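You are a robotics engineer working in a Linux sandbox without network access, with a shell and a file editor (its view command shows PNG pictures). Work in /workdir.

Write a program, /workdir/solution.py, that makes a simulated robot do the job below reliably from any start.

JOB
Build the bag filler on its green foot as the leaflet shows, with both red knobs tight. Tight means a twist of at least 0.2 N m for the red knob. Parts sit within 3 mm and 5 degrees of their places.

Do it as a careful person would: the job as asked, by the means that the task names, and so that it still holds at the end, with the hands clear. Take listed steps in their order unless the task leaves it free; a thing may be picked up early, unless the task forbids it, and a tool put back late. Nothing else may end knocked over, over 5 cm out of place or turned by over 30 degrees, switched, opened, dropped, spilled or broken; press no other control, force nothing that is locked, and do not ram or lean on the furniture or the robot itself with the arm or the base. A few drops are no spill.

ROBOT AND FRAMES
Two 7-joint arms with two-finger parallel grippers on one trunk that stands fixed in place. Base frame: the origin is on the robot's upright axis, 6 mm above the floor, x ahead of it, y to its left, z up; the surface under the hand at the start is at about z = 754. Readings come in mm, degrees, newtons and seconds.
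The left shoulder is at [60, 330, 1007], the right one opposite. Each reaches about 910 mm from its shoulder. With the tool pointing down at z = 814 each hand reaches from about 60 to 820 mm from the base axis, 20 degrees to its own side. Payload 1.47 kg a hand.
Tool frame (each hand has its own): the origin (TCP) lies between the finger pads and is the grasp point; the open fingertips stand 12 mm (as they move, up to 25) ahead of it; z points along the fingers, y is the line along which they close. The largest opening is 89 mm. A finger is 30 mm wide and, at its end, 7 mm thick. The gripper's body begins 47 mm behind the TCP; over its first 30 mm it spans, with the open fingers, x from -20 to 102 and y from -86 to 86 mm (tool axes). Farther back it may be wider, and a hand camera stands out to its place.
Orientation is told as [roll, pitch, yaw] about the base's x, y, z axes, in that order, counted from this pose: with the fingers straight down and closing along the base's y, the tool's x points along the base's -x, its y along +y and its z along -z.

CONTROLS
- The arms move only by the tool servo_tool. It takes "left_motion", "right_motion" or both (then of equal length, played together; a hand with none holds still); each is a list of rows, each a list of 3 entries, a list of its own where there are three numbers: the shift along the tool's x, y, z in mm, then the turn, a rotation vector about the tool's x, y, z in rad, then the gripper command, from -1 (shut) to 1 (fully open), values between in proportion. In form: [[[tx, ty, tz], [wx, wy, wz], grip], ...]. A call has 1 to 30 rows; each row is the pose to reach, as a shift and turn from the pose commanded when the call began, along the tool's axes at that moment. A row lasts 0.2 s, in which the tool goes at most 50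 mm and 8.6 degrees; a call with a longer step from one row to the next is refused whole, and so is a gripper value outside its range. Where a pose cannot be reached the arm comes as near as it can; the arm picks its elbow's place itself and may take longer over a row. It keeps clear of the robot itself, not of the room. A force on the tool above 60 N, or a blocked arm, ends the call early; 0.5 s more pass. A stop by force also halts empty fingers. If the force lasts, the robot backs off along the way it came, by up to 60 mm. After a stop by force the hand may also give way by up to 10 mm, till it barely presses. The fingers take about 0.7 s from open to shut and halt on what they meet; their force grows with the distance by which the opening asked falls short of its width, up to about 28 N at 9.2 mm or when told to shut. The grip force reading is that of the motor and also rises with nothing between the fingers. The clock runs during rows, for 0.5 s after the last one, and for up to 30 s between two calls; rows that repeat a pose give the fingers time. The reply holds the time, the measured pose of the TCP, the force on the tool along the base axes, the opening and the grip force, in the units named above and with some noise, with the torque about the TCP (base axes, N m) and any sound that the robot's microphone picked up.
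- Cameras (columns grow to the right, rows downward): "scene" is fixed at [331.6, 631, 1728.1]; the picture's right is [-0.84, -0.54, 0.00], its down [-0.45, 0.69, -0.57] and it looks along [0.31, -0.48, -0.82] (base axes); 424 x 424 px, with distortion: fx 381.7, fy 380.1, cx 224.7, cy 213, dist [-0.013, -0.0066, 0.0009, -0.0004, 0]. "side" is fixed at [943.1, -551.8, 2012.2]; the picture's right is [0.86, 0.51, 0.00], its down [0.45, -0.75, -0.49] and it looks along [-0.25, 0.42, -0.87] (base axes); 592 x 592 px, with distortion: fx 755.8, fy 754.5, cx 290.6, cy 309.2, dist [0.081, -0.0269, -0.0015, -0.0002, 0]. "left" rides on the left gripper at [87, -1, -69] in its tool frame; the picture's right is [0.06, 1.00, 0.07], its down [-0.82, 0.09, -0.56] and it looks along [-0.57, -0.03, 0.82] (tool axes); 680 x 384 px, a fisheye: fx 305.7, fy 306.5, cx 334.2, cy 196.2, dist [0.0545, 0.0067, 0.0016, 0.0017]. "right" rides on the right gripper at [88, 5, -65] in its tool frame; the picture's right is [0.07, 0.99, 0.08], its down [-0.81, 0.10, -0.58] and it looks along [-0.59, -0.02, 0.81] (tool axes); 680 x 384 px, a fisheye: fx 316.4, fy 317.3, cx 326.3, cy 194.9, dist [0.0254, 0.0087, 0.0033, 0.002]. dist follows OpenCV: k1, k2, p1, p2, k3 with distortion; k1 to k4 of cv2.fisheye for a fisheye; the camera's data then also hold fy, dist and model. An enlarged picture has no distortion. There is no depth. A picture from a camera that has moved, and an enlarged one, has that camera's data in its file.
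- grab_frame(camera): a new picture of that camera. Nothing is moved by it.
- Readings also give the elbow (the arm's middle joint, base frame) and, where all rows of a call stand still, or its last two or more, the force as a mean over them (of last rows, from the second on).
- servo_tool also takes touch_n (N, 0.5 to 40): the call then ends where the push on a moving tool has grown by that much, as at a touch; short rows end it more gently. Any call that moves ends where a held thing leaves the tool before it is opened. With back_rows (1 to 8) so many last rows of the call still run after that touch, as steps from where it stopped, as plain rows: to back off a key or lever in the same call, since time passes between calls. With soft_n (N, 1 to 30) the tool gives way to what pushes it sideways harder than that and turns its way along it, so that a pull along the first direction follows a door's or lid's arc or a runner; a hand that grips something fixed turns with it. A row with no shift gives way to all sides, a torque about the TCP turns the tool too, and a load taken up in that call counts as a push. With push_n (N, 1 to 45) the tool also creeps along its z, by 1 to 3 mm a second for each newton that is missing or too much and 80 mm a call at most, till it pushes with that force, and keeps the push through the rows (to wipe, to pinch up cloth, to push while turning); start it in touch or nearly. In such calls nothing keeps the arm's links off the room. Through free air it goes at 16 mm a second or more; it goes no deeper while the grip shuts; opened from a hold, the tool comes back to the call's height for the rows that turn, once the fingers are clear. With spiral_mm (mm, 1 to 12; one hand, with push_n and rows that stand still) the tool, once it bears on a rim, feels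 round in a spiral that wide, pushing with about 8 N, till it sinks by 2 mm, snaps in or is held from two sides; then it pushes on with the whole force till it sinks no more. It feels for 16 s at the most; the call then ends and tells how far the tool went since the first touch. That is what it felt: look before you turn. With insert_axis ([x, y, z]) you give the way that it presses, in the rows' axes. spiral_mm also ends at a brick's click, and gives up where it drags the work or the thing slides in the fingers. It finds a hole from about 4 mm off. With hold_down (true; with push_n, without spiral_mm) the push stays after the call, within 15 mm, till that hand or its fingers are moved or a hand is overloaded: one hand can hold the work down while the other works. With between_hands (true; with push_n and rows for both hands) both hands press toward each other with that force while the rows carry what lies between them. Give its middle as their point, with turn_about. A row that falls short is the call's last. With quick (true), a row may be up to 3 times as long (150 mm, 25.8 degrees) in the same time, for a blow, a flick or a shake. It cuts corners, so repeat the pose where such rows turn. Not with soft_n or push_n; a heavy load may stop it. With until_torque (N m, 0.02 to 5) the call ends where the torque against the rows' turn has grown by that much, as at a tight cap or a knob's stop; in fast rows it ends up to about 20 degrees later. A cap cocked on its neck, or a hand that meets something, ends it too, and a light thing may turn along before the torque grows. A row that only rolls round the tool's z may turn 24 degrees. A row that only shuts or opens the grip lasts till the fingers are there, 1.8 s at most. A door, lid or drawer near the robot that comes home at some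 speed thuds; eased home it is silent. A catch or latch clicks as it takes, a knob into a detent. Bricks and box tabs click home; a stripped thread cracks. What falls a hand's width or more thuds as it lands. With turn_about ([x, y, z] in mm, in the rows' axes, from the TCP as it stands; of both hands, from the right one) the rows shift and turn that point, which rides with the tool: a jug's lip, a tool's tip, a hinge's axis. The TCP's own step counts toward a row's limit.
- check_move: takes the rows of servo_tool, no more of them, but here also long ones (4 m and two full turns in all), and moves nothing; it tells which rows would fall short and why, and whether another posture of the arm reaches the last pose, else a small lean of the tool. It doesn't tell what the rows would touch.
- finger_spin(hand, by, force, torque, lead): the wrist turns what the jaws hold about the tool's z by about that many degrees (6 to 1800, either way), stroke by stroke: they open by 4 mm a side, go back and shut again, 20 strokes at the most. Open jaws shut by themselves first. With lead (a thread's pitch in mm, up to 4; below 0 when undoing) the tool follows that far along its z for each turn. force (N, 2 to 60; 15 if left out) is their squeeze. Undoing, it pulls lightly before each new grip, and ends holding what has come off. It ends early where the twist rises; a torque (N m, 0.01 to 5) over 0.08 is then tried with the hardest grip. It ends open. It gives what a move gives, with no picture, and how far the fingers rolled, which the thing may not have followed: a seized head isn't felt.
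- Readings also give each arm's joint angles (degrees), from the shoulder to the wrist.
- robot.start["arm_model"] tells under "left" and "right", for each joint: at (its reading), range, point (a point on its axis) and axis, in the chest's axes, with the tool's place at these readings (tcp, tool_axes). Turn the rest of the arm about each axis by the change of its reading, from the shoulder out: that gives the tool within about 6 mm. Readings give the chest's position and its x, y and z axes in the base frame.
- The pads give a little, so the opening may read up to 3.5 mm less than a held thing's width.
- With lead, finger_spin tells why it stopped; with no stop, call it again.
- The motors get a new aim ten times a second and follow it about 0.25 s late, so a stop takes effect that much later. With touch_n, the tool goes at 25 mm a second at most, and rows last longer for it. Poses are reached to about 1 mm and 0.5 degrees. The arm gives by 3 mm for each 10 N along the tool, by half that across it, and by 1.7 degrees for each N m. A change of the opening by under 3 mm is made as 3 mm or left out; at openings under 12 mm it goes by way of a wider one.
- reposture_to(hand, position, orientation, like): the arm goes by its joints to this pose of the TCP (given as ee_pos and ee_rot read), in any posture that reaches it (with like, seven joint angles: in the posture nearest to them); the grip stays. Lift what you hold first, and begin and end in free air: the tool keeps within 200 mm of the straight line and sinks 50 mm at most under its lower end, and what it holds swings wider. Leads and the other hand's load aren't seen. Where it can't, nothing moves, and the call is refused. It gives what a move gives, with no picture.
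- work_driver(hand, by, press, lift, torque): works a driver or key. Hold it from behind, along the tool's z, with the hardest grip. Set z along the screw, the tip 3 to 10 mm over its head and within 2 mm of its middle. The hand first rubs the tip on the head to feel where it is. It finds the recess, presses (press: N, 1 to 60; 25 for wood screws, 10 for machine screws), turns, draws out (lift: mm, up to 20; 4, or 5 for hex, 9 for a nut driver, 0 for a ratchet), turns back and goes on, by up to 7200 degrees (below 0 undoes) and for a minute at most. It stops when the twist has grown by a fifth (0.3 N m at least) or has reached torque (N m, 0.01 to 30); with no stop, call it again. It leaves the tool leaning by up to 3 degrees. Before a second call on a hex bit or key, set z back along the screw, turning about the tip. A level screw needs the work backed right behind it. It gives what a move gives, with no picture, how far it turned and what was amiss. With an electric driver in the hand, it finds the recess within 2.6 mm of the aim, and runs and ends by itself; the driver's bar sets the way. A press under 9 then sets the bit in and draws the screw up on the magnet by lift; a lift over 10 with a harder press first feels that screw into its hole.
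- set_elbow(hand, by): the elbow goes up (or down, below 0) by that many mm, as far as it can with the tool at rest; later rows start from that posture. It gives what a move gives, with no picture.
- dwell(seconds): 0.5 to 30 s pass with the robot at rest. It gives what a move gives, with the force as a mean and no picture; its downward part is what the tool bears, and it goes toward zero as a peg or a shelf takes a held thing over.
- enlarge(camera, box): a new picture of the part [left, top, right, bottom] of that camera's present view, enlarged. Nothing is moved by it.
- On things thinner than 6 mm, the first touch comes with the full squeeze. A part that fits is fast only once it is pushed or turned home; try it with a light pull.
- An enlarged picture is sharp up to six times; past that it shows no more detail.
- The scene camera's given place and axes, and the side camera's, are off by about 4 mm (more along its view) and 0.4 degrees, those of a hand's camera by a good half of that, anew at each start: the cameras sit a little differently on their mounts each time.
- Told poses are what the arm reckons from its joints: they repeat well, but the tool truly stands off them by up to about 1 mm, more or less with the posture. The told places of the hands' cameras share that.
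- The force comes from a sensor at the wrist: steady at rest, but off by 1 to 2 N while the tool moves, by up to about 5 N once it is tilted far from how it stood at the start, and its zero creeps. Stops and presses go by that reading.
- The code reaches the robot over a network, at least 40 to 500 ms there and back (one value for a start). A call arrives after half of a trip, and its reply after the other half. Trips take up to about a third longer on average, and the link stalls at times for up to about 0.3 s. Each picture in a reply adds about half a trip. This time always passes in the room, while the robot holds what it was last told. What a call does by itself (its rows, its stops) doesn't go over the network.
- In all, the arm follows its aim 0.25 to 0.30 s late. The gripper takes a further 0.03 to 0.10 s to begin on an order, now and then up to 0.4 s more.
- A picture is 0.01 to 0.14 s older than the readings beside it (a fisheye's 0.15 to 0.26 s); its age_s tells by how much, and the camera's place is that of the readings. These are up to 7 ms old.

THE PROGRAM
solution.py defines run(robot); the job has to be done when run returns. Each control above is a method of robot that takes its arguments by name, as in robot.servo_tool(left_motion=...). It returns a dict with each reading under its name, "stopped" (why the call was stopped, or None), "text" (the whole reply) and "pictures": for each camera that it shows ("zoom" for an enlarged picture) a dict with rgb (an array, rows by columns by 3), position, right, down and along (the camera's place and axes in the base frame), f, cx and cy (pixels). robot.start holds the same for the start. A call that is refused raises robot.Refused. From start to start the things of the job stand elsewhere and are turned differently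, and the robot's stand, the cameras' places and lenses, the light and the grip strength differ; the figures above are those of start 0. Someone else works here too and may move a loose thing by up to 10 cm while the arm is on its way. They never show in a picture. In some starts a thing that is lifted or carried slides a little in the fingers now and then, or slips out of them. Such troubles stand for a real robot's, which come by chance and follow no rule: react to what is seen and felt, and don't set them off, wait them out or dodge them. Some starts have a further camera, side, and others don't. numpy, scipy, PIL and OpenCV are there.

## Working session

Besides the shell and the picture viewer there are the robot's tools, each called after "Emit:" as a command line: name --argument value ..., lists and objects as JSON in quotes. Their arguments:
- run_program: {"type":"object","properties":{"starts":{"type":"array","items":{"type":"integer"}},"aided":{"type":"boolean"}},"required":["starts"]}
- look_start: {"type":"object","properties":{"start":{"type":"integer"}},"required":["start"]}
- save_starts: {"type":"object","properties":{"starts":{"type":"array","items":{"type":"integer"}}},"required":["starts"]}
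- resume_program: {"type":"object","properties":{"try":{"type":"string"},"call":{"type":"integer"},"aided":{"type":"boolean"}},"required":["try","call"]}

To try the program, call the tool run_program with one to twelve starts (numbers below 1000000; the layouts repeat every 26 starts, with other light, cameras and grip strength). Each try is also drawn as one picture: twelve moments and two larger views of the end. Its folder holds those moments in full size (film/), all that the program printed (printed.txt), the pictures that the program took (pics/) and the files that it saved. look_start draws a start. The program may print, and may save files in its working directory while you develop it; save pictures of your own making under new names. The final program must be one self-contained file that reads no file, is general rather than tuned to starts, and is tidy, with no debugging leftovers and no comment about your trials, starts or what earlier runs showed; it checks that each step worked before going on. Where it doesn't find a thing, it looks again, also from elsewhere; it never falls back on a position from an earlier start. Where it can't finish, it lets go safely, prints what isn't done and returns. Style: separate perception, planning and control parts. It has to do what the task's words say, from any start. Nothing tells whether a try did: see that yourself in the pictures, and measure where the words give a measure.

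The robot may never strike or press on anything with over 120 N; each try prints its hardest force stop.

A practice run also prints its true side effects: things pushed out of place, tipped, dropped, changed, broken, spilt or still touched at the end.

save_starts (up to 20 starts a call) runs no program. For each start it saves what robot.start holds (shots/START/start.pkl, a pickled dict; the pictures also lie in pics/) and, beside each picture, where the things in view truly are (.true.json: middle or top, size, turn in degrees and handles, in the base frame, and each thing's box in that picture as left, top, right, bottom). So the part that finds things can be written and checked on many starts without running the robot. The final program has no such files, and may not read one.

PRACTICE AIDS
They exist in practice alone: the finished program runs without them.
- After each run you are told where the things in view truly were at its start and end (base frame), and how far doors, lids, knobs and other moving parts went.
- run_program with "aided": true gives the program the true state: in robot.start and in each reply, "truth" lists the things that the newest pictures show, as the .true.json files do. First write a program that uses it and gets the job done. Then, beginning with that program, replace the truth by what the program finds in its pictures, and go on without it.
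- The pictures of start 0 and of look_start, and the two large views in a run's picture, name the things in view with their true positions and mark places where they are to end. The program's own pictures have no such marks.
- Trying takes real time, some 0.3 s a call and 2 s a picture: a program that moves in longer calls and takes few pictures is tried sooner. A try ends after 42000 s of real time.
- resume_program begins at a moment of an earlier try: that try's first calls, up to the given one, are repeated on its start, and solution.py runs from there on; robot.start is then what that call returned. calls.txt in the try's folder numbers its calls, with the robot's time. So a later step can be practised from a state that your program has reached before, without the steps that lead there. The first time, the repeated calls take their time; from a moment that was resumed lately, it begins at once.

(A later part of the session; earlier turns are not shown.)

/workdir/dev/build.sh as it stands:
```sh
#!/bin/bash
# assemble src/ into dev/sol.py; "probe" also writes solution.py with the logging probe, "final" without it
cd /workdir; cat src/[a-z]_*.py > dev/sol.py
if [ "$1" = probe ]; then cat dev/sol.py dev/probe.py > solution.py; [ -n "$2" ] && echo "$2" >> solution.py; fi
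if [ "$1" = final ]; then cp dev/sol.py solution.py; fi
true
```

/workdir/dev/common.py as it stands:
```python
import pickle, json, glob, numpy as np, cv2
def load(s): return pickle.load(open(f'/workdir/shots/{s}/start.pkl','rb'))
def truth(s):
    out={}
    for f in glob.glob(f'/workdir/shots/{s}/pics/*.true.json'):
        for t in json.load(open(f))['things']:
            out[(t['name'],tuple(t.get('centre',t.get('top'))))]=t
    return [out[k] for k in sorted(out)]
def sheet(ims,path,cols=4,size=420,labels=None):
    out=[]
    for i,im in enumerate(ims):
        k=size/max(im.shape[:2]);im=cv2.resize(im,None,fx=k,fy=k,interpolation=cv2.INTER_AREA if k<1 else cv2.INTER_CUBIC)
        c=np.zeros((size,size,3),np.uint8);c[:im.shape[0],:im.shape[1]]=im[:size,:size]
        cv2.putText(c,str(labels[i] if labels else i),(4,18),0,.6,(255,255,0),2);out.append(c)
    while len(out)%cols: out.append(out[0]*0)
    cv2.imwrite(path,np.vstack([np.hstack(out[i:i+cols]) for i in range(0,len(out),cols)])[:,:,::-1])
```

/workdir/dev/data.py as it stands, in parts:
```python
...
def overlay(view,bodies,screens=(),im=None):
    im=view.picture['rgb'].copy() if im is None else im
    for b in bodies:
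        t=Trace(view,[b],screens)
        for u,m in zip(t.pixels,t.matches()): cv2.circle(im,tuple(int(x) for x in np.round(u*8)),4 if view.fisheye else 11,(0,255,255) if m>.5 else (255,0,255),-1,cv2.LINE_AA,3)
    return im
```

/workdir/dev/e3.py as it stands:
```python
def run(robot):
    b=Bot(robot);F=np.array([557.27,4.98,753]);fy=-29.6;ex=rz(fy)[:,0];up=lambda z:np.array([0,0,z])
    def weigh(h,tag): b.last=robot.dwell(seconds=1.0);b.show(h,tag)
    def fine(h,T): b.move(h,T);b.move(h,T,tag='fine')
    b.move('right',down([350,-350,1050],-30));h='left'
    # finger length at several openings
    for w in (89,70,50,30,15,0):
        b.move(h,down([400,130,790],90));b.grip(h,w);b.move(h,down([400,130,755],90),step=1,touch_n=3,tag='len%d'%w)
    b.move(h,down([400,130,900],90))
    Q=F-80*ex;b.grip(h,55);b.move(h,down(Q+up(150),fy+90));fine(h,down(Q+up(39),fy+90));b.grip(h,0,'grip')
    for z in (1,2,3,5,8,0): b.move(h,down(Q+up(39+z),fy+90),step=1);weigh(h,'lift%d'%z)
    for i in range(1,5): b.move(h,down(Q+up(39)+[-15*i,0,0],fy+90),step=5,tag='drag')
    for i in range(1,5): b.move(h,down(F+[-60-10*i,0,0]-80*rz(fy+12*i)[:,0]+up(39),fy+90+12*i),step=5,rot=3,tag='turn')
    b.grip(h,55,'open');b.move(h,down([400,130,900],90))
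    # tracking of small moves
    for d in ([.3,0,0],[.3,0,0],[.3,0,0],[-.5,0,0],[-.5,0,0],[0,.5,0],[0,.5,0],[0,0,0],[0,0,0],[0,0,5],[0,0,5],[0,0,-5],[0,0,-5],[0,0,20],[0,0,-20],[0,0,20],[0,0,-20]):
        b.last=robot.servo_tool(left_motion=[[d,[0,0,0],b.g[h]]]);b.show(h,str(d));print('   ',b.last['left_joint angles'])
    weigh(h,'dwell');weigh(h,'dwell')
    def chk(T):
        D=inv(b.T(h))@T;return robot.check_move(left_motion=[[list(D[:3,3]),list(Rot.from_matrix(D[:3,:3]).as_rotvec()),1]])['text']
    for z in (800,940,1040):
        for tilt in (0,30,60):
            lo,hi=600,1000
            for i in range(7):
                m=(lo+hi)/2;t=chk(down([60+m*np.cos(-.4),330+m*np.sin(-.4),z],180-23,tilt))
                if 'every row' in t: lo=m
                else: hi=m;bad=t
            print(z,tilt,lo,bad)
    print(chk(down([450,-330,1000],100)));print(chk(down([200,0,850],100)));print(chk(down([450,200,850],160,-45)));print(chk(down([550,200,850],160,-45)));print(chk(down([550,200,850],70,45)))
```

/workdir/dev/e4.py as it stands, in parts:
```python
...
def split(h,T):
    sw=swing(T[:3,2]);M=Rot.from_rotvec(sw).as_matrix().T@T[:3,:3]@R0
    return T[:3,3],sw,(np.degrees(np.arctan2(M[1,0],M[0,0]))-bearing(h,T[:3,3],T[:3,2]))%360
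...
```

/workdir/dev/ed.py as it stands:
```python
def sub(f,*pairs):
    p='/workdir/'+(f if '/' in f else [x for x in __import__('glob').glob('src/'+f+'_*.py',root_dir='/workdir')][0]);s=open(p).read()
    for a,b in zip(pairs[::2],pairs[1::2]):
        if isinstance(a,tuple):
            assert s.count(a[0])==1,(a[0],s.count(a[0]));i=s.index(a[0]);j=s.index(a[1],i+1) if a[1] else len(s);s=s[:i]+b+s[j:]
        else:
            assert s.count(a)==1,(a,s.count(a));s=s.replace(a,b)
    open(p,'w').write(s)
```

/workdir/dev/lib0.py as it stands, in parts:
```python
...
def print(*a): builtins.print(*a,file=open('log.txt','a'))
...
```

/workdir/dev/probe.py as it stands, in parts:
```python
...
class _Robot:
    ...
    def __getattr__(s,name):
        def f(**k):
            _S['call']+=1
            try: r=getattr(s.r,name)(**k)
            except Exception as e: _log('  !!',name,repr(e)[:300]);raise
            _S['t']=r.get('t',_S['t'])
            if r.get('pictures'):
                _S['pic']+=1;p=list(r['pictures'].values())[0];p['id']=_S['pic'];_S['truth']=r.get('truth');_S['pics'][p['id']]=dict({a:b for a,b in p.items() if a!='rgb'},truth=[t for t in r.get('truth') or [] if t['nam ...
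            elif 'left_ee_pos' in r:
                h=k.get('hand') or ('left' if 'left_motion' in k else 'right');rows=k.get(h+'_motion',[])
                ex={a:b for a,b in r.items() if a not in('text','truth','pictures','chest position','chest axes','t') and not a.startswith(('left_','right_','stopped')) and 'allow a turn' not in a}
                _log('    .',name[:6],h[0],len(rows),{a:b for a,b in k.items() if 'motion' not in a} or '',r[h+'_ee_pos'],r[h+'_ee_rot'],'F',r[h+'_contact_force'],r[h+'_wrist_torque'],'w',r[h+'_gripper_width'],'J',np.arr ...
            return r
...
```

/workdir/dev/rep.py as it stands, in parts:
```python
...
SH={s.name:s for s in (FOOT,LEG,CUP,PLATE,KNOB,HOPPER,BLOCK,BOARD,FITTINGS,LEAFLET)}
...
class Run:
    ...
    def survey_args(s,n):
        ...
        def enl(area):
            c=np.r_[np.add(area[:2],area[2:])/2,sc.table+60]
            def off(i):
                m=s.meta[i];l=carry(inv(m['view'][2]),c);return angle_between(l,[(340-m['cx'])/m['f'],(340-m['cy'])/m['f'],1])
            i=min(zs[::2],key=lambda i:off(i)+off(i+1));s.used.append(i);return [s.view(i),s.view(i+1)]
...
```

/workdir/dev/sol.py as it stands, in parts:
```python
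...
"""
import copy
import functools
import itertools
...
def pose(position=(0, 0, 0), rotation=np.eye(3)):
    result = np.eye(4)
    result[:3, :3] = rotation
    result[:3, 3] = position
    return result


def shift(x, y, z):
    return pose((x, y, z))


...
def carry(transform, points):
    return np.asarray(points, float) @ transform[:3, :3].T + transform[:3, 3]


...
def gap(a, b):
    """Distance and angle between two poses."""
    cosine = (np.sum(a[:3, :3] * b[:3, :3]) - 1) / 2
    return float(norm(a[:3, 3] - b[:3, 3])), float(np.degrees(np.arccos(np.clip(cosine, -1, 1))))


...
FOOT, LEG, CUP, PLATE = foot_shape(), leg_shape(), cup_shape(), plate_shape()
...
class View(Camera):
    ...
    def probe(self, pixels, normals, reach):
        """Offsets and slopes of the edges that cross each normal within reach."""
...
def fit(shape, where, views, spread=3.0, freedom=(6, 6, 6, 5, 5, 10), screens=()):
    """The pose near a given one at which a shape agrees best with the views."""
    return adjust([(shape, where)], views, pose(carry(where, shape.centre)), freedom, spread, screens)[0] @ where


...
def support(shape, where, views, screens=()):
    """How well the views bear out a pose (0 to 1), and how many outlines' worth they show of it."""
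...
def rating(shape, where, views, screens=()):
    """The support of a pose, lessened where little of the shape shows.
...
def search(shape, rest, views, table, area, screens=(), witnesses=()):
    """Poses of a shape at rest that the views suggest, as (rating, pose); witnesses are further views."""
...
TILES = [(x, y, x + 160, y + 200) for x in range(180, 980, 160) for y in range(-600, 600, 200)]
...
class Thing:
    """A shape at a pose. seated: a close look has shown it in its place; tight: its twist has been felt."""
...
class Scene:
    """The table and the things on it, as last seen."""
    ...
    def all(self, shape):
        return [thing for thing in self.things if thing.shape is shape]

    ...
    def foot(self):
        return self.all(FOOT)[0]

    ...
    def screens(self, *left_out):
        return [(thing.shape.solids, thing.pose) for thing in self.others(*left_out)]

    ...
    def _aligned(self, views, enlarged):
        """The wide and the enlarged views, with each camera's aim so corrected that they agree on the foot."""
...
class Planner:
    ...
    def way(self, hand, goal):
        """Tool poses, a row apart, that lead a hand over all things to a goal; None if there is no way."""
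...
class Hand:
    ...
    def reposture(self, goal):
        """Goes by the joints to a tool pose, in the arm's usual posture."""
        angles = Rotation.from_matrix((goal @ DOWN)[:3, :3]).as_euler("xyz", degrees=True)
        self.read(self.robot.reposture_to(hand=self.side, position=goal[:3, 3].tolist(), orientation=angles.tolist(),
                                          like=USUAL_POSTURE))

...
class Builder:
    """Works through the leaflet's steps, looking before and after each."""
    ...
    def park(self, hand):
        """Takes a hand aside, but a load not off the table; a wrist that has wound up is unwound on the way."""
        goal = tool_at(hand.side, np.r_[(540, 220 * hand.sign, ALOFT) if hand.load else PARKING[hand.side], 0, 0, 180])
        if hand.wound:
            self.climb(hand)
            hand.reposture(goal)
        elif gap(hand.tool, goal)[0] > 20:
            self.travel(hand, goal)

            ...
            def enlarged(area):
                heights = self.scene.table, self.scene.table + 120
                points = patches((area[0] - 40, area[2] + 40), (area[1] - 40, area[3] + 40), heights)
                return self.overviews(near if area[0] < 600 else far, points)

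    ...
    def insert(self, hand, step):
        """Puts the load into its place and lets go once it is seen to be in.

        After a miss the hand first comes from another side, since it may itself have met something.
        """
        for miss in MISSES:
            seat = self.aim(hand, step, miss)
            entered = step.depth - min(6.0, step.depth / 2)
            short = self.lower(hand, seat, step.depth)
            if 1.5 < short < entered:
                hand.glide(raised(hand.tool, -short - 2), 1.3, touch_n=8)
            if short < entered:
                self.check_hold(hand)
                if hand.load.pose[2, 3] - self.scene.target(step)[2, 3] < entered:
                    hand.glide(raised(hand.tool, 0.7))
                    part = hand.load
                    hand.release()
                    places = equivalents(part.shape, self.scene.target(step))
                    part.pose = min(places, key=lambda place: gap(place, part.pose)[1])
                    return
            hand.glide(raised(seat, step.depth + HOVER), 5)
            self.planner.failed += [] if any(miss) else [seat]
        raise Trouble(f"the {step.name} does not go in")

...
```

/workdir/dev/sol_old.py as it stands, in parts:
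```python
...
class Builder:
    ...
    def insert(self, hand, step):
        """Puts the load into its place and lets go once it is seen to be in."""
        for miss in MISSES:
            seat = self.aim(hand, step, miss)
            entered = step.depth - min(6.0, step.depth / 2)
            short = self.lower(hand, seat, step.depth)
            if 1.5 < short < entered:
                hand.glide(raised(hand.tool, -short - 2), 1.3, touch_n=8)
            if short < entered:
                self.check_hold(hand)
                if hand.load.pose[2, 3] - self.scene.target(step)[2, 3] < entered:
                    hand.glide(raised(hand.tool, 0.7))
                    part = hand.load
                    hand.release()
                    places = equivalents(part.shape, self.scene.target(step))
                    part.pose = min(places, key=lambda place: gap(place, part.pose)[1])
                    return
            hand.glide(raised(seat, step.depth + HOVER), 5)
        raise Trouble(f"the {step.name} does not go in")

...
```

```bash
cd /workdir/dev && python - <<'E'
from ed import sub
sub('a','import copy\n','import contextlib\nimport copy\n')
sub('f',
'''        """Puts the load into its place and lets go once it is seen to be in.

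        After a miss the hand first comes from another side, since it may itself have met something.
        """
''','''        """Puts the load into its place and lets go once it is seen to be in."""
''',
'''            self.planner.failed += [] if any(miss) else [seat]
''','',
'''a wrist that has wound up is unwound on the way."""''','''an arm that has wound up is unwound if there is a way."""''',
'''            hand.reposture(goal)
        elif gap(hand.tool, goal)[0] > 20:''','''            with contextlib.suppress(self.robot.Refused):
                hand.reposture(goal)
        if gap(hand.tool, goal)[0] > 20:''')
sub('dev/probe.py',"angles'][4:])","angles'])")
E
./build.sh probe "ATTACHMENTS.pop()"; awk 'length>120{print FILENAME": "FNR}' sol.py
```

```text
(no output)
```

Emit:
run_program --starts '[5222,5216,5221]' --aided true

```text
start 5222: the program ran to its end; ended at 1132 s after 454 calls; force stops 0; side effects: none; picture: runs/040_start5222/film.png
truly, at the start (base frame, mm): green filler foot middle [716.0, 77.0, 778.0], turned -143.0 degrees; square leg middle [668.0, 314.0, 836.0], turned 2.0 degrees; square leg middle [678.0, 244.0, 836.0], turned 3.0 degrees; white bag cup middle [879.0, -228.0, 817.0], turned 158.0 degrees; green bridge plate middle [722.0, -205.0, 782.0], turned -70.0 degrees; orange hopper middle [828.0, -73.0, 817.0], turned -135.0 degrees; red knob middle [608.0, 322.0, 790.0], turned 158.0 degrees; red knob middle [611.0, 239.0, 790.0], turned -156.0 degrees; leg block middle [648.0, 275.0, 769.0], turned -82.0 degrees; hopper board middle [788.0, -181.0, 782.0], turned -70.0 degrees
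truly, at the end (base frame, mm): green filler foot middle [580.0, 59.0, 778.0], turned -172.0 degrees; square leg middle [501.0, 48.0, 842.0], turned 6.0 degrees; square leg middle [659.0, 70.0, 842.0], turned 7.0 degrees; white bag cup middle [580.0, 59.0, 821.0], turned -153.0 degrees; green bridge plate middle [580.0, 59.0, 901.0], turned 8.0 degrees; orange hopper middle [581.0, 59.0, 920.0], turned -113.0 degrees; red knob middle [501.0, 48.0, 917.0], turned -84.0 degrees; red knob middle [659.0, 70.0, 917.0], turned -87.0 degrees
truly, parts that move: carton flap turns from 0 (shut) to 80 (open) degrees: -0.1 at the start, -0.1 to -0.1 on the way, -0.1 at the end
Trouble: the cup does not go in
Trouble: the right hand did not get to its goal: it fell short
The bag filler is built and both knobs are tight.

start 5216: the program ran to its end; ended at 1553 s after 527 calls; force stops 0; side effects: none; picture: runs/040_start5216/film.png
truly, at the start (base frame, mm): green filler foot middle [563.0, -135.0, 774.0], turned 173.0 degrees; square leg middle [596.0, 43.0, 832.0], turned 39.0 degrees; square leg middle [541.0, 0.0, 832.0], turned 33.0 degrees; white bag cup middle [657.0, -449.0, 813.0], turned -73.0 degrees; green bridge plate middle [537.0, -354.0, 778.0], turned 50.0 degrees; orange hopper middle [708.0, -261.0, 787.0], turned -51.0 degrees; red knob middle [546.0, 89.0, 786.0], turned 178.0 degrees; red knob middle [510.0, 32.0, 786.0], turned 161.0 degrees; leg block middle [553.0, 41.0, 765.0], turned -141.0 degrees; hopper board middle [609.0, -397.0, 778.0], turned -115.0 degrees
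truly, at the end (base frame, mm): green filler foot middle [444.0, -132.0, 774.0], turned -178.0 degrees; square leg middle [524.0, -130.0, 838.0], turned 1.0 degrees; square leg middle [364.0, -134.0, 838.0], turned 0.0 degrees; white bag cup middle [444.0, -132.0, 817.0], turned -30.0 degrees; green bridge plate middle [445.0, -132.0, 897.0], turned 2.0 degrees; orange hopper middle [444.0, -133.0, 916.0], turned -127.0 degrees; red knob middle [524.0, -130.0, 913.0], turned -86.0 degrees; red knob middle [364.0, -134.0, 913.0], turned -50.0 degrees; kitchen scale tare button middle [448.0, -695.0, 774.0], slid to -0.0 (shut 0.0, open 2.0); white counting dish middle [309.0, -734.0, 771.0], turned -126.0 degrees; hopper board middle [609.0, -397.0, 778.0], turned -115.0 degrees
truly, parts that move: carton flap turns from 0 (shut) to 80 (open) degrees: -0.1 at the start, -0.1 to -0.1 on the way, -0.1 at the end; kitchen scale tare button slides from 0 (shut) to 2 (open) mm: -0 at the start, -0 to -0 on the way, -0 at the end; left goods cupboard door turns from 0 (shut) to 100 (open) degrees: 5.9 at the start, 5.9 to 5.9 on the way, 5.9 at the end
Trouble: the cup slipped out of the fingers
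Trouble: the hopper slipped out of the fingers
The bag filler is built and both knobs are tight.

start 5221: the program ran to its end; ended at 1009 s after 339 calls; force stops 0; side effects: none; picture: runs/040_start5221/film.png
truly, at the start (base frame, mm): green filler foot middle [682.0, -95.0, 782.0], turned -29.0 degrees; square leg middle [669.0, 133.0, 840.0], turned 126.0 degrees; square leg middle [710.0, 76.0, 840.0], turned -58.0 degrees; white bag cup middle [768.0, -400.0, 821.0], turned -13.0 degrees; green bridge plate middle [654.0, -323.0, 786.0], turned 84.0 degrees; orange hopper middle [845.0, -305.0, 820.0], turned -99.0 degrees; red knob middle [630.0, 119.0, 794.0], turned 128.0 degrees; red knob middle [673.0, 57.0, 794.0], turned 122.0 degrees; leg block middle [669.0, 90.0, 773.0], turned -54.0 degrees
truly, at the end (base frame, mm): green filler foot middle [524.0, -2.0, 782.0], turned -54.0 degrees; square leg middle [572.0, -67.0, 846.0], turned 125.0 degrees; square leg middle [477.0, 63.0, 846.0], turned -56.0 degrees; white bag cup middle [525.0, -2.0, 825.0], turned 39.0 degrees; green bridge plate middle [525.0, -2.0, 905.0], turned 126.0 degrees; orange hopper middle [525.0, -3.0, 924.0], turned -63.0 degrees; red knob middle [477.0, 64.0, 921.0], turned -118.0 degrees; red knob middle [572.0, -67.0, 921.0], turned -160.0 degrees; white counting dish middle [561.0, -678.0, 779.0], turned -105.0 degrees
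truly, parts that move: carton flap turns from 0 (shut) to 80 (open) degrees: -0.1 at the start, -0.1 to -0.1 on the way, -0.1 at the end; kitchen scale tare button slides from 0 (shut) to 2 (open) mm: -0 at the start, -0 to -0 on the way, -0 at the end
Trouble: the foot has moved
The bag filler is built and both knobs are tight.
```

```bash
cd /workdir && dev/build.sh final; cat > dev/j1.py <<'E'
# shoulder joints (j1,j2,j3) of each arm at every inspect, and the largest |j1| since the last one
import re,sys,glob
for f in sorted(glob.glob(f'/workdir/runs/{sys.argv[1]}*/log.txt')):
    J={};top={'l':0,'r':0};out={'l':[],'r':[]}
    for l in open(f):
        m=re.search(r' \. (\S+) ([lr]) .* J \[([^\]]*)\]',l)
        if m:
            h=m[2];J[h]=[int(float(x)) for x in m[3].split()];top[h]=max(top[h],J[h][0],key=abs)
            if m[1]=='repost': out[h].append('REPOST')
        m=re.search(r'#(\d+) > inspect (\w)',l)
        if m: h=m[2];out[h].append(f'^{top[h]} #{m[1]}({J[h][0]},{J[h][1]})');top[h]=0
    print(f.split('/')[-2]);[print(' ',h,*out[h],f'^{top[h]}') for h in 'lr']
E
python dev/j1.py 040
```

```text
040_start5216
  l ^22 #117(16,-40) ^25 #133(22,31) ^35 #161(32,41) ^35 #370(-27,-31) REPOST ^-107 #487(-14,-32) ^-117 #520(-84,-19) ^-148
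  r ^37 #192(16,-38) ^150 #254(150,52) ^154 #286(97,63) REPOST ^133 #319(-14,-32) ^42 #422(-6,-32) REPOST ^34 #457(7,-40) ^34
040_start5221
  l ^19 #25(14,-12) ^28 #54(-3,-13) ^-68 #72(-68,-35) REPOST ^-132 #101(-14,-32) ^-46 #191(-46,-32) ^-45 #244(25,39) ^-26
  r ^75 #132(39,-51) ^112 #161(58,18) REPOST ^80 #301(-14,-32) ^28 #332(20,-3) ^22
040_start5222
  l ^32 #31(25,-15) ^46 #48(30,18) ^47 #78(21,39) ^34 #254(5,-41) ^-70 #316(-70,-36) REPOST ^-132 #367(-14,-32) ^-46
  r ^41 #108(17,-39) ^151 #204(151,49) REPOST ^175 #285(9,-37) ^72 #417(26,-44) ^63 #448(63,5) ^63
```

```bash
cd /workdir/dev && python - <<'E'
from ed import sub
sub('f','self.wound = abs(joints[4]) > 40','self.wound = abs(joints[0]) > 100 or abs(joints[4]) > 40')
E
cd /workdir && dev/build.sh final && cp solution.py dev/final_v5.py && md5sum solution.py && awk 'length>120{print FILENAME": "FNR}' solution.py; diff dev/final_v3.py solution.py | grep '^[<>]'
```

```text
d463a1ba87a22ffa2e2994e484cf5de5  solution.py
> import contextlib
< CAMERA_BOXES = [Box((62, -28, -120), (130, 28, -54)), Box((30, -15, -165), (110, 15, -95))]
> # What stands out from the gripper: the camera, its bracket, and a housing on the opposite side.
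> ATTACHMENTS = [Box((62, -28, -120), (130, 28, -54)), Box((30, -15, -165), (110, 15, -95)),
>                Box((-52, -18, -110), (-30, 18, -82))]
<     hull += [balls(box.skin(14), 4) for box in gripper_boxes(max(openings))[4:] + CAMERA_BOXES]
>     hull += [balls(box.skin(14), 4) for box in gripper_boxes(max(openings))[4:] + ATTACHMENTS]
<         self.wound = abs(joints[4]) > 40
>         self.wound = abs(joints[0]) > 100 or abs(joints[4]) > 40
>     def climb(self, hand):
>         """Takes a hand up into free air, drawing it toward the shoulder where a joint at its end holds it back."""
>         for _ in range(3):
>             top = above(hand.side, np.r_[hand.stance[:5], 180], ALOFT)
>             try:
>                 return self.travel(hand, tool_at(hand.side, top), exactly=False)
>             except Trouble:
>                 self.travel(hand, tool_at(hand.side, above(hand.side, hand.stance, hand.stance[2] + 20, inward=70)))
>         raise Trouble(f"the {hand.side} hand can't be raised")
> 
<         """Takes a hand aside, but a load not off the table; a wrist that has wound up is unwound on the way."""
>         """Takes a hand aside, but a load not off the table; an arm that has wound up is unwound if there is a way."""
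<             self.travel(hand, tool_at(hand.side, above(hand.side, np.r_[hand.stance[:5], 180], ALOFT)), exactly=False)
<             hand.reposture(goal)
<         elif gap(hand.tool, goal)[0] > 20:
>             self.climb(hand)
>             with contextlib.suppress(self.robot.Refused):
>                 hand.reposture(goal)
>         if gap(hand.tool, goal)[0] > 20:
```

Emit:
run_program --starts '[5222,5224,5225,5226,5227,5228]'

```text
start 5222: the program ran to its end; ended at 910 s after 335 calls; force stops 0; side effects: none; picture: runs/041_start5222/film.png
truly, at the start (base frame, mm): green filler foot middle [716.0, 77.0, 778.0], turned -143.0 degrees; square leg middle [668.0, 314.0, 836.0], turned 2.0 degrees; square leg middle [678.0, 244.0, 836.0], turned 3.0 degrees; white bag cup middle [879.0, -228.0, 817.0], turned 158.0 degrees; green bridge plate middle [722.0, -205.0, 782.0], turned -70.0 degrees; orange hopper middle [828.0, -73.0, 817.0], turned -135.0 degrees; red knob middle [608.0, 322.0, 790.0], turned 158.0 degrees; red knob middle [611.0, 239.0, 790.0], turned -156.0 degrees; leg block middle [648.0, 275.0, 769.0], turned -82.0 degrees; hopper board middle [788.0, -181.0, 782.0], turned -70.0 degrees
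truly, at the end (base frame, mm): green filler foot middle [580.0, 59.0, 778.0], turned -173.0 degrees; square leg middle [501.0, 48.0, 842.0], turned 7.0 degrees; square leg middle [660.0, 69.0, 842.0], turned 6.0 degrees; white bag cup middle [580.0, 59.0, 821.0], turned -76.0 degrees; green bridge plate middle [580.0, 58.0, 901.0], turned 7.0 degrees; orange hopper middle [580.0, 58.0, 920.0], turned -118.0 degrees; red knob middle [501.0, 48.0, 917.0], turned -47.0 degrees; red knob middle [660.0, 69.0, 917.0], turned 20.0 degrees
truly, parts that move: carton flap turns from 0 (shut) to 80 (open) degrees: -0.1 at the start, -0.1 to -0.1 on the way, -0.1 at the end
The bag filler is built and both knobs are tight.

start 5224: the program ran to its end; ended at 1742 s after 643 calls; force stops 0; side effects: fl hopper on the floor; picture: runs/041_start5224/film.png
truly, at the start (base frame, mm): green filler foot middle [661.0, 110.0, 780.0], turned 36.0 degrees; square leg middle [636.0, 327.0, 838.0], turned -172.0 degrees; square leg middle [644.0, 258.0, 838.0], turned 100.0 degrees; white bag cup middle [879.0, -176.0, 811.0], turned 118.0 degrees; green bridge plate middle [668.0, -164.0, 780.0], turned -40.0 degrees; orange hopper middle [838.0, -26.0, 794.0], turned 96.0 degrees; red knob middle [575.0, 328.0, 792.0], turned -71.0 degrees; red knob middle [585.0, 278.0, 792.0], turned -97.0 degrees; leg block middle [615.0, 290.0, 772.0], turned -84.0 degrees; bag filler leaflet middle [727.0, 532.0, 894.0], turned -74.0 degrees; hopper board middle [745.0, -164.0, 785.0], turned -95.0 degrees
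truly, at the end (base frame, mm): 
truly, parts that move: carton flap turns from 0 (shut) to 80 (open) degrees: -0.1 at the start, -0.1 to -0.1 on the way, -0.1 at the end
Trouble: the hopper slipped out of the fingers
Trouble: not found: hopper
Trouble: not found: hopper
Trouble: not found: hopper
Trouble: not found: hopper
Trouble: not found: hopper
Trouble: not found: hopper
Trouble: not found: hopper
Trouble: not found: hopper
Not done: hopper

start 5225: the program ran to its end; ended at 1303 s after 493 calls; force stops 0; side effects: none; picture: runs/041_start5225/film.png
truly, at the start (base frame, mm): green filler foot middle [686.0, -152.0, 787.0], turned 7.0 degrees; square leg middle [661.0, 53.0, 846.0], turned 95.0 degrees; square leg middle [666.0, -17.0, 846.0], turned -85.0 degrees; white bag cup middle [668.0, -483.0, 826.0], turned 76.0 degrees; green bridge plate middle [597.0, -410.0, 792.0], turned 82.0 degrees; orange hopper middle [727.0, -404.0, 828.0], turned -121.0 degrees; red knob middle [613.0, 29.0, 799.0], turned -126.0 degrees; red knob middle [601.0, -23.0, 799.0], turned -28.0 degrees; leg block middle [638.0, 16.0, 779.0], turned -86.0 degrees
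truly, at the end (base frame, mm): green filler foot middle [496.0, -39.0, 787.0], turned -58.0 degrees; square leg middle [538.0, -107.0, 852.0], turned 120.0 degrees; square leg middle [454.0, 28.0, 852.0], turned -60.0 degrees; white bag cup middle [497.0, -40.0, 830.0], turned 168.0 degrees; green bridge plate middle [496.0, -39.0, 911.0], turned 122.0 degrees; orange hopper middle [497.0, -40.0, 929.0], turned -60.0 degrees; red knob middle [538.0, -107.0, 926.0], turned -15.0 degrees; red knob middle [454.0, 28.0, 926.0], turned 54.0 degrees; white counting dish middle [360.0, -744.0, 785.0], turned -72.0 degrees
truly, parts that move: carton flap turns from 0 (shut) to 80 (open) degrees: -0.1 at the start, -0.1 to -0.1 on the way, -0.1 at the end; kitchen scale tare button slides from 0 (shut) to 2 (open) mm: -0 at the start, -0 to -0 on the way, -0 at the end
Trouble: the foot did not slide freely
Trouble: the hopper slipped out of the fingers
The bag filler is built and both knobs are tight.

start 5226: the program ran to its end; ended at 818 s after 302 calls; force stops 0; side effects: none; picture: runs/041_start5226/film.png
truly, at the start (base frame, mm): green filler foot middle [698.0, -2.0, 772.0], turned -138.0 degrees; square leg middle [651.0, 272.0, 830.0], turned 99.0 degrees; square leg middle [663.0, 203.0, 830.0], turned -168.0 degrees; white bag cup middle [709.0, -329.0, 811.0], turned 0.0 degrees; green bridge plate middle [598.0, -274.0, 773.0], turned -35.0 degrees; orange hopper middle [756.0, -200.0, 811.0], turned -99.0 degrees; red knob middle [605.0, 257.0, 784.0], turned -126.0 degrees; red knob middle [603.0, 180.0, 784.0], turned 169.0 degrees; hopper board middle [675.0, -241.0, 777.0], turned -79.0 degrees
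truly, at the end (base frame, mm): green filler foot middle [545.0, -13.0, 772.0], turned 179.0 degrees; square leg middle [465.0, -12.0, 836.0], turned 87.0 degrees; square leg middle [625.0, -15.0, 836.0], turned 178.0 degrees; white bag cup middle [546.0, -13.0, 815.0], turned 44.0 degrees; green bridge plate middle [544.0, -14.0, 896.0], turned -1.0 degrees; orange hopper middle [545.0, -15.0, 914.0], turned -70.0 degrees; red knob middle [465.0, -12.0, 911.0], turned -13.0 degrees; red knob middle [625.0, -15.0, 911.0], turned -85.0 degrees; white counting dish middle [398.0, -633.0, 770.0], turned -39.0 degrees
truly, parts that move: carton flap turns from 0 (shut) to 80 (open) degrees: -0.1 at the start, -0.1 to -0.1 on the way, -0.1 at the end; kitchen scale tare button slides from 0 (shut) to 2 (open) mm: -0 at the start, -0 to -0 on the way, -0 at the end
The bag filler is built and both knobs are tight.

start 5227: the program ran to its end; ended at 906 s after 339 calls; force stops 0; side effects: none; picture: runs/041_start5227/film.png
truly, at the start (base frame, mm): green filler foot middle [698.0, 53.0, 784.0], turned -178.0 degrees; square leg middle [649.0, 239.0, 842.0], turned 97.0 degrees; square leg middle [658.0, 169.0, 842.0], turned 101.0 degrees; white bag cup middle [733.0, -330.0, 823.0], turned -114.0 degrees; green bridge plate middle [627.0, -237.0, 788.0], turned -117.0 degrees; orange hopper middle [758.0, -217.0, 825.0], turned 134.0 degrees; red knob middle [594.0, 245.0, 796.0], turned 35.0 degrees; red knob middle [602.0, 153.0, 796.0], turned 92.0 degrees; leg block middle [629.0, 201.0, 775.0], turned -83.0 degrees
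truly, at the end (base frame, mm): green filler foot middle [564.0, 5.0, 784.0], turned -157.0 degrees; square leg middle [491.0, -26.0, 848.0], turned 112.0 degrees; square leg middle [638.0, 36.0, 848.0], turned 112.0 degrees; white bag cup middle [564.0, 4.0, 827.0], turned -47.0 degrees; green bridge plate middle [564.0, 4.0, 907.0], turned 23.0 degrees; orange hopper middle [565.0, 4.0, 926.0], turned 149.0 degrees; red knob middle [491.0, -26.0, 923.0], turned 131.0 degrees; red knob middle [638.0, 36.0, 923.0], turned -156.0 degrees; white counting dish middle [405.0, -514.0, 781.0], turned -107.0 degrees; kitchen scale tare button middle [544.0, -574.0, 784.0], slid to -0.0 (shut 0.0, open 2.0)
truly, parts that move: kitchen scale tare button slides from 0 (shut) to 2 (open) mm: -0 at the start, -0 to -0 on the way, -0 at the end; carton flap turns from 0 (shut) to 80 (open) degrees: -0.1 at the start, -0.1 to -0.1 on the way, -0.1 at the end
Trouble: the plate slipped out of the fingers
The bag filler is built and both knobs are tight.

start 5228: the program ran to its end; ended at 2544 s after 1135 calls; force stops 0; side effects: none; picture: runs/041_start5228/film.png
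truly, at the start (base frame, mm): green filler foot middle [638.0, -124.0, 777.0], turned -30.0 degrees; square leg middle [642.0, 77.0, 835.0], turned 149.0 degrees; square leg middle [609.0, 16.0, 835.0], turned 61.0 degrees; white bag cup middle [566.0, -458.0, 816.0], turned 107.0 degrees; green bridge plate middle [497.0, -357.0, 781.0], turned 80.0 degrees; orange hopper middle [619.0, -354.0, 818.0], turned 159.0 degrees; red knob middle [576.0, 84.0, 789.0], turned -154.0 degrees; red knob middle [562.0, 25.0, 789.0], turned -71.0 degrees; leg block middle [604.0, 59.0, 768.0], turned -119.0 degrees; hopper board middle [563.0, -389.0, 781.0], turned -105.0 degrees
truly, at the end (base frame, mm): green filler foot middle [468.0, -92.0, 777.0], turned -7.0 degrees; square leg middle [548.0, -101.0, 841.0], turned 84.0 degrees; square leg middle [389.0, -82.0, 841.0], turned 83.0 degrees; white bag cup middle [566.0, -458.0, 816.0], turned 107.0 degrees; green bridge plate middle [497.0, -357.0, 781.0], turned 80.0 degrees; orange hopper middle [619.0, -354.0, 818.0], turned 159.0 degrees; red knob middle [576.0, 84.0, 789.0], turned -154.0 degrees; red knob middle [562.0, 25.0, 789.0], turned -71.0 degrees; white counting dish middle [282.0, -653.0, 774.0], turned -93.0 degrees; hopper board middle [563.0, -389.0, 781.0], turned -105.0 degrees; kitchen scale tare button middle [372.0, -792.0, 778.0], slid to -0.0 (shut 0.0, open 2.0)
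truly, parts that move: carton flap turns from 0 (shut) to 80 (open) degrees: -0.1 at the start, -0.1 to -0.1 on the way, -0.1 at the end; kitchen scale tare button slides from 0 (shut) to 2 (open) mm: -0 at the start, -0 to -0 on the way, -0 at the end
Trouble: the cup has moved
Trouble: the cup has moved
Trouble: the cup has moved
Trouble: the cup is not where it was seen
Trouble: the cup has moved
Trouble: the cup is not where it was seen
Trouble: the cup has moved
Trouble: the cup has moved
Trouble: the cup has moved
Not done: cup, bridge plate, first knob, second knob, hopper
```

```bash
cd /workdir/dev && cat > tr.py <<'E'
# the last pictures before each new survey of an unprobed run
import glob,os,sys,json,cv2,numpy as np
from common import sheet
d='/workdir/runs/%s/pics/'%sys.argv[1];k=int(sys.argv[2])
fs=sorted(glob.glob(d+'*.png'),key=lambda f:int(os.path.basename(f).split('_')[0]))
nm=[os.path.basename(f)[:-4] for f in fs]
idx=[i for i in range(12,len(fs)) if 'zoom' not in nm[i] and 'zoom' in nm[i-1]][:int(sys.argv[3])]
sel=[j for i in idx for j in range(i-k,i)]
sheet([cv2.imread(fs[j])[:,:,::-1].copy() for j in sel],'z.jpg',6,260,[nm[j][:4] for j in sel])
E
python tr.py 041_start5228 3 6
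```

```text
(no output)
```

View /workdir/dev/z.jpg

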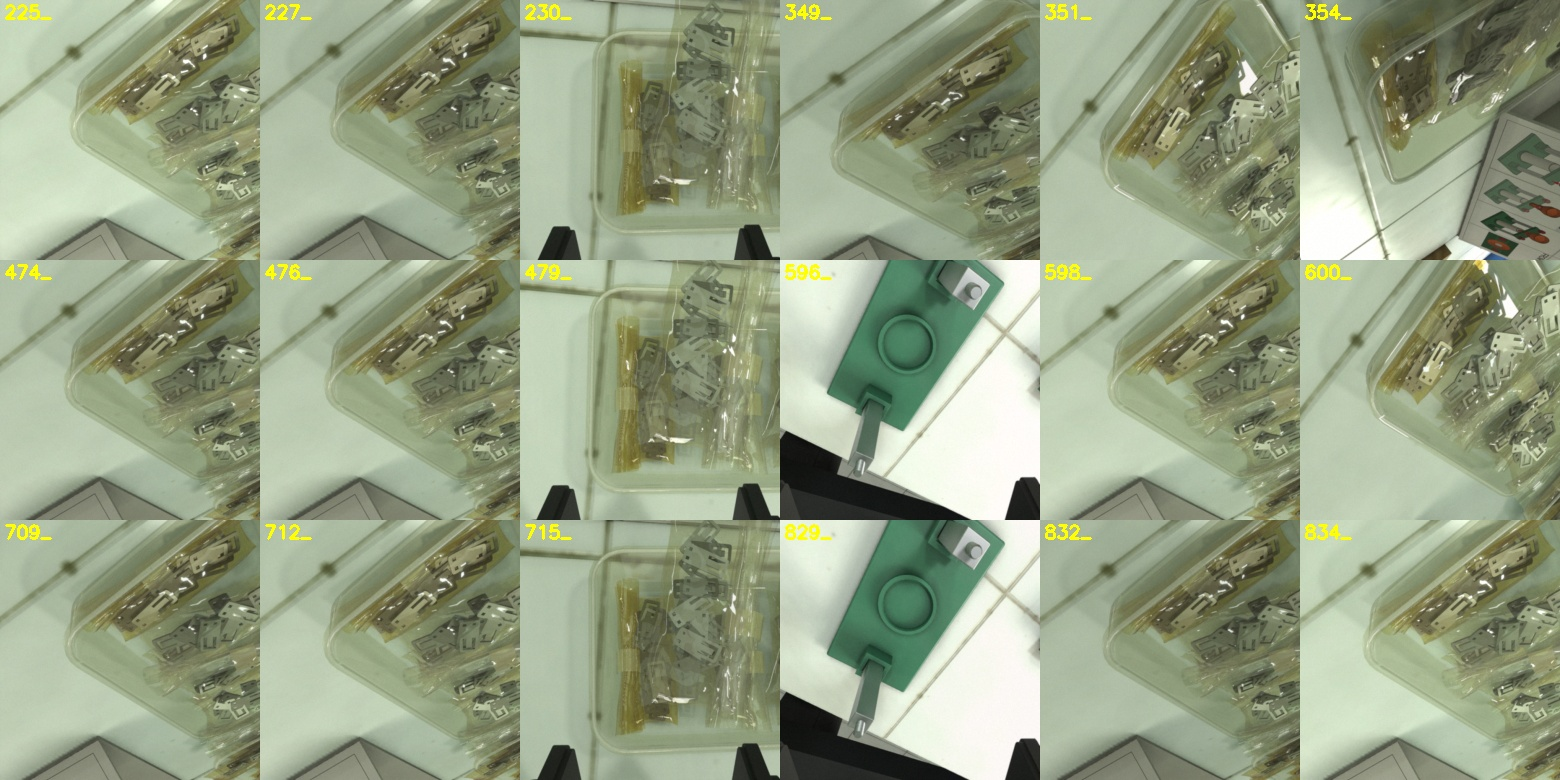

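```bash
cd /workdir && cat > dev/survey_only.txt <<'E'
Builder.advance=lambda self: True
Builder.stand_clear=lambda self: None
_seek0=Scene._seek
def _seek1(self,shape,known,views,enlarged):
    if shape is LEG: [enlarged(t) for t in TILES]
    return _seek0(self,shape,known,views,enlarged)
Scene._seek=_seek1
E
dev/build.sh probe "$(cat dev/survey_only.txt)"
```

```text
(no output)
```

Emit:
run_program --starts '[5228]' --aided true

```text
start 5228: the program ran to its end; ended at 68 s after 84 calls; force stops 0; side effects: none; picture: runs/042_start5228/film.png
truly, at the start (base frame, mm): green filler foot middle [638.0, -124.0, 777.0], turned -30.0 degrees; square leg middle [642.0, 77.0, 835.0], turned 149.0 degrees; square leg middle [609.0, 16.0, 835.0], turned 61.0 degrees; white bag cup middle [566.0, -458.0, 816.0], turned 107.0 degrees; green bridge plate middle [497.0, -357.0, 781.0], turned 80.0 degrees; orange hopper middle [619.0, -354.0, 818.0], turned 159.0 degrees; red knob middle [576.0, 84.0, 789.0], turned -154.0 degrees; red knob middle [562.0, 25.0, 789.0], turned -71.0 degrees; leg block middle [604.0, 59.0, 768.0], turned -119.0 degrees; hopper board middle [563.0, -389.0, 781.0], turned -105.0 degrees
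truly, at the end (base frame, mm): green filler foot middle [638.0, -124.0, 777.0], turned -30.0 degrees; square leg middle [642.0, 77.0, 835.0], turned 149.0 degrees; square leg middle [609.0, 16.0, 835.0], turned 61.0 degrees; white bag cup middle [566.0, -458.0, 816.0], turned 107.0 degrees; green bridge plate middle [497.0, -357.0, 781.0], turned 80.0 degrees; orange hopper middle [619.0, -354.0, 818.0], turned 159.0 degrees; red knob middle [576.0, 84.0, 789.0], turned -154.0 degrees; red knob middle [562.0, 25.0, 789.0], turned -71.0 degrees; hopper board middle [563.0, -389.0, 781.0], turned -105.0 degrees; leg block middle [604.0, 59.0, 768.0], turned -119.0 degrees
truly, parts that move: carton flap turns from 0 (shut) to 80 (open) degrees: -0.1 at the start, -0.1 to -0.1 on the way, -0.1 at the end
The bag filler is built and both knobs are tight.
```

```bash
cd /workdir && dev/build.sh final; dev/lg 042 | grep -E 'cup@|leg@|survey\['; cd dev; python - <<'E'
from rep import *
R=Run('042');sc,V,enl=R.survey_args(0);e=R.rec[0]
sc.things=[Thing(SH[nm],p) for nm,p,_ in e['after']];V,enl=sc._aligned(V,enl);sc.table=sc.foot.pose[2,3]
false=sc.all(CUP)[0];scr=sc.screens(false);ims=[]
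tile=(500,-600,660,-400);Z=enl(tile)
print('search',[(round(s,2),carry(p,CUP.centre).round()) for s,p in search(CUP,CUP.rests[0],Z,sc.table,tile,scr,V)])
p=fit(CUP,shift(566,-458,816-49.5),Z+V,2.0,screens=scr)
print('true',carry(p,CUP.centre),rating(CUP,p,Z+V,scr),np.array([support(CUP,p,[v],scr) for v in Z+V]).T)
ims+=[overlay(v,[(CUP,p)],scr) for v in Z]
c=false.centre;Z=enl([t for t in TILES if t[0]<=c[0]<t[2] and t[1]<=min(c[1],599)<t[3]][0])
print('false',c,rating(CUP,false.pose,Z+V,scr),np.array([support(CUP,false.pose,[v],scr) for v in Z+V]).T)
ims+=[overlay(v,[(CUP,false.pose)],scr) for v in Z]
sheet(ims,'z.jpg',4,400,list(range(4)))
E
```

```text
68s #84 =survey[0] pic71 None 178s 
 leg@[609.5 14.8 834.5] tilt 0.3 err [0.5 -1.2 -0.5] (0) 
 leg@[642.5 76.9 834.2] tilt 0.3 err [0.5 -0.1 -0.8] (0) 
 cup@[713.1 579.6 782.2] tilt 89.9 err [147.1 1037.6 -33.8] (0) 
search [(np.float64(0.51), array([ 567., -462.,  810.])), (np.float64(0.13), array([ 528., -507.,  819.])), (np.float64(0.15), array([ 618., -454.,  812.])), (np.float64(0.51), array([ 567., -462.,  810.]))]
true [ 566.85 -459.9   810.07] 0.5142256202682436 [[0.82 0.41 0.99 0.48 0.75 0.46]
 [0.29 0.85 0.1  0.86 0.11 0.85]]
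false [713.15 579.64 782.16] 0.530249960351364 [[0.53 0.52 0.59 0.   0.46 0.  ]
 [1.   0.51 1.   0.   0.85 0.  ]]
```

View /workdir/dev/z.jpg

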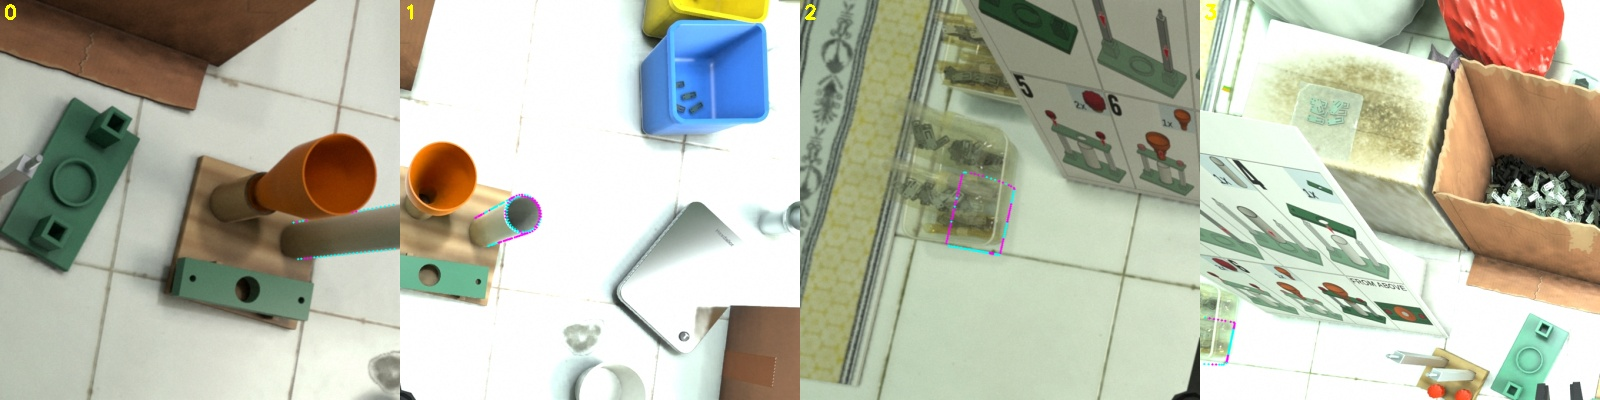

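```bash
cd /workdir/dev && python tr.py 041_start5224 12 1; python - <<'E'
import glob,os,json,numpy as np
d='/workdir/runs/041_start5224/'
fs=sorted(glob.glob(d+'pics/*.json'),key=lambda f:int(os.path.basename(f).split('_')[0]))
i=[i for i in range(12,len(fs)) if 'zoom' not in fs[i] and 'zoom' in fs[i-1]][0]
print([(os.path.basename(f)[:3],np.round(json.load(open(f))['position']).astype(int).tolist()) for f in fs[i-6:i]])
L=[l.split() for l in open(d+'calls.txt')];g=[k for k,l in enumerate(L) if l[3]=='grab_frame' and k>40][0]
print(' '.join(f'{l[0]}:{float(l[1]):.0f}{l[3][0]}' for l in L[g-24:g+1]))
E
cd ..; n=$(grep 'hopper slipped' runs/040_start5216/log.txt | sed 's/.*#\([0-9]*\).*/\1/'); V=1 W=120 dev/lg 040_start5216 $((n-11)) $n | grep -E 'pick|held|TROUBLE|w [0-4]\.'
```

```text
[('428', [538, 190, 1089]), ('432', [623, -16, 1104]), ('434', [418, 139, 1007]), ('436', [500, 266, 1005]), ('439', [437, 427, 861]), ('445', [439, 402, 879])]
380:1127s 381:1129s 382:1129e 383:1134s 384:1134e 385:1139s 386:1139e 387:1144s 388:1148s 389:1148e 390:1151s 391:1153s 392:1154s 393:1156s 394:1159s 395:1160e 396:1163s 397:1167s 398:1171s 399:1174r 400:1179s 401:1181s 402:1185s 403:1187s 404:1187g
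1282s #432 > pick right hopper cost 7.0 lean 58 at [7.1 43. 108.9] open 30 relay False 
1303s #440 . r 13 {touch_n: 12} [760.0 -251.2 893.4] [34.7 -5.3 -154.8] F [0.2 -0.3 0.3] [0.01 0.07 -0.05] w 0.0 J [12. 
1303s #440 TROUBLE the hopper slipped out of the fingers
```

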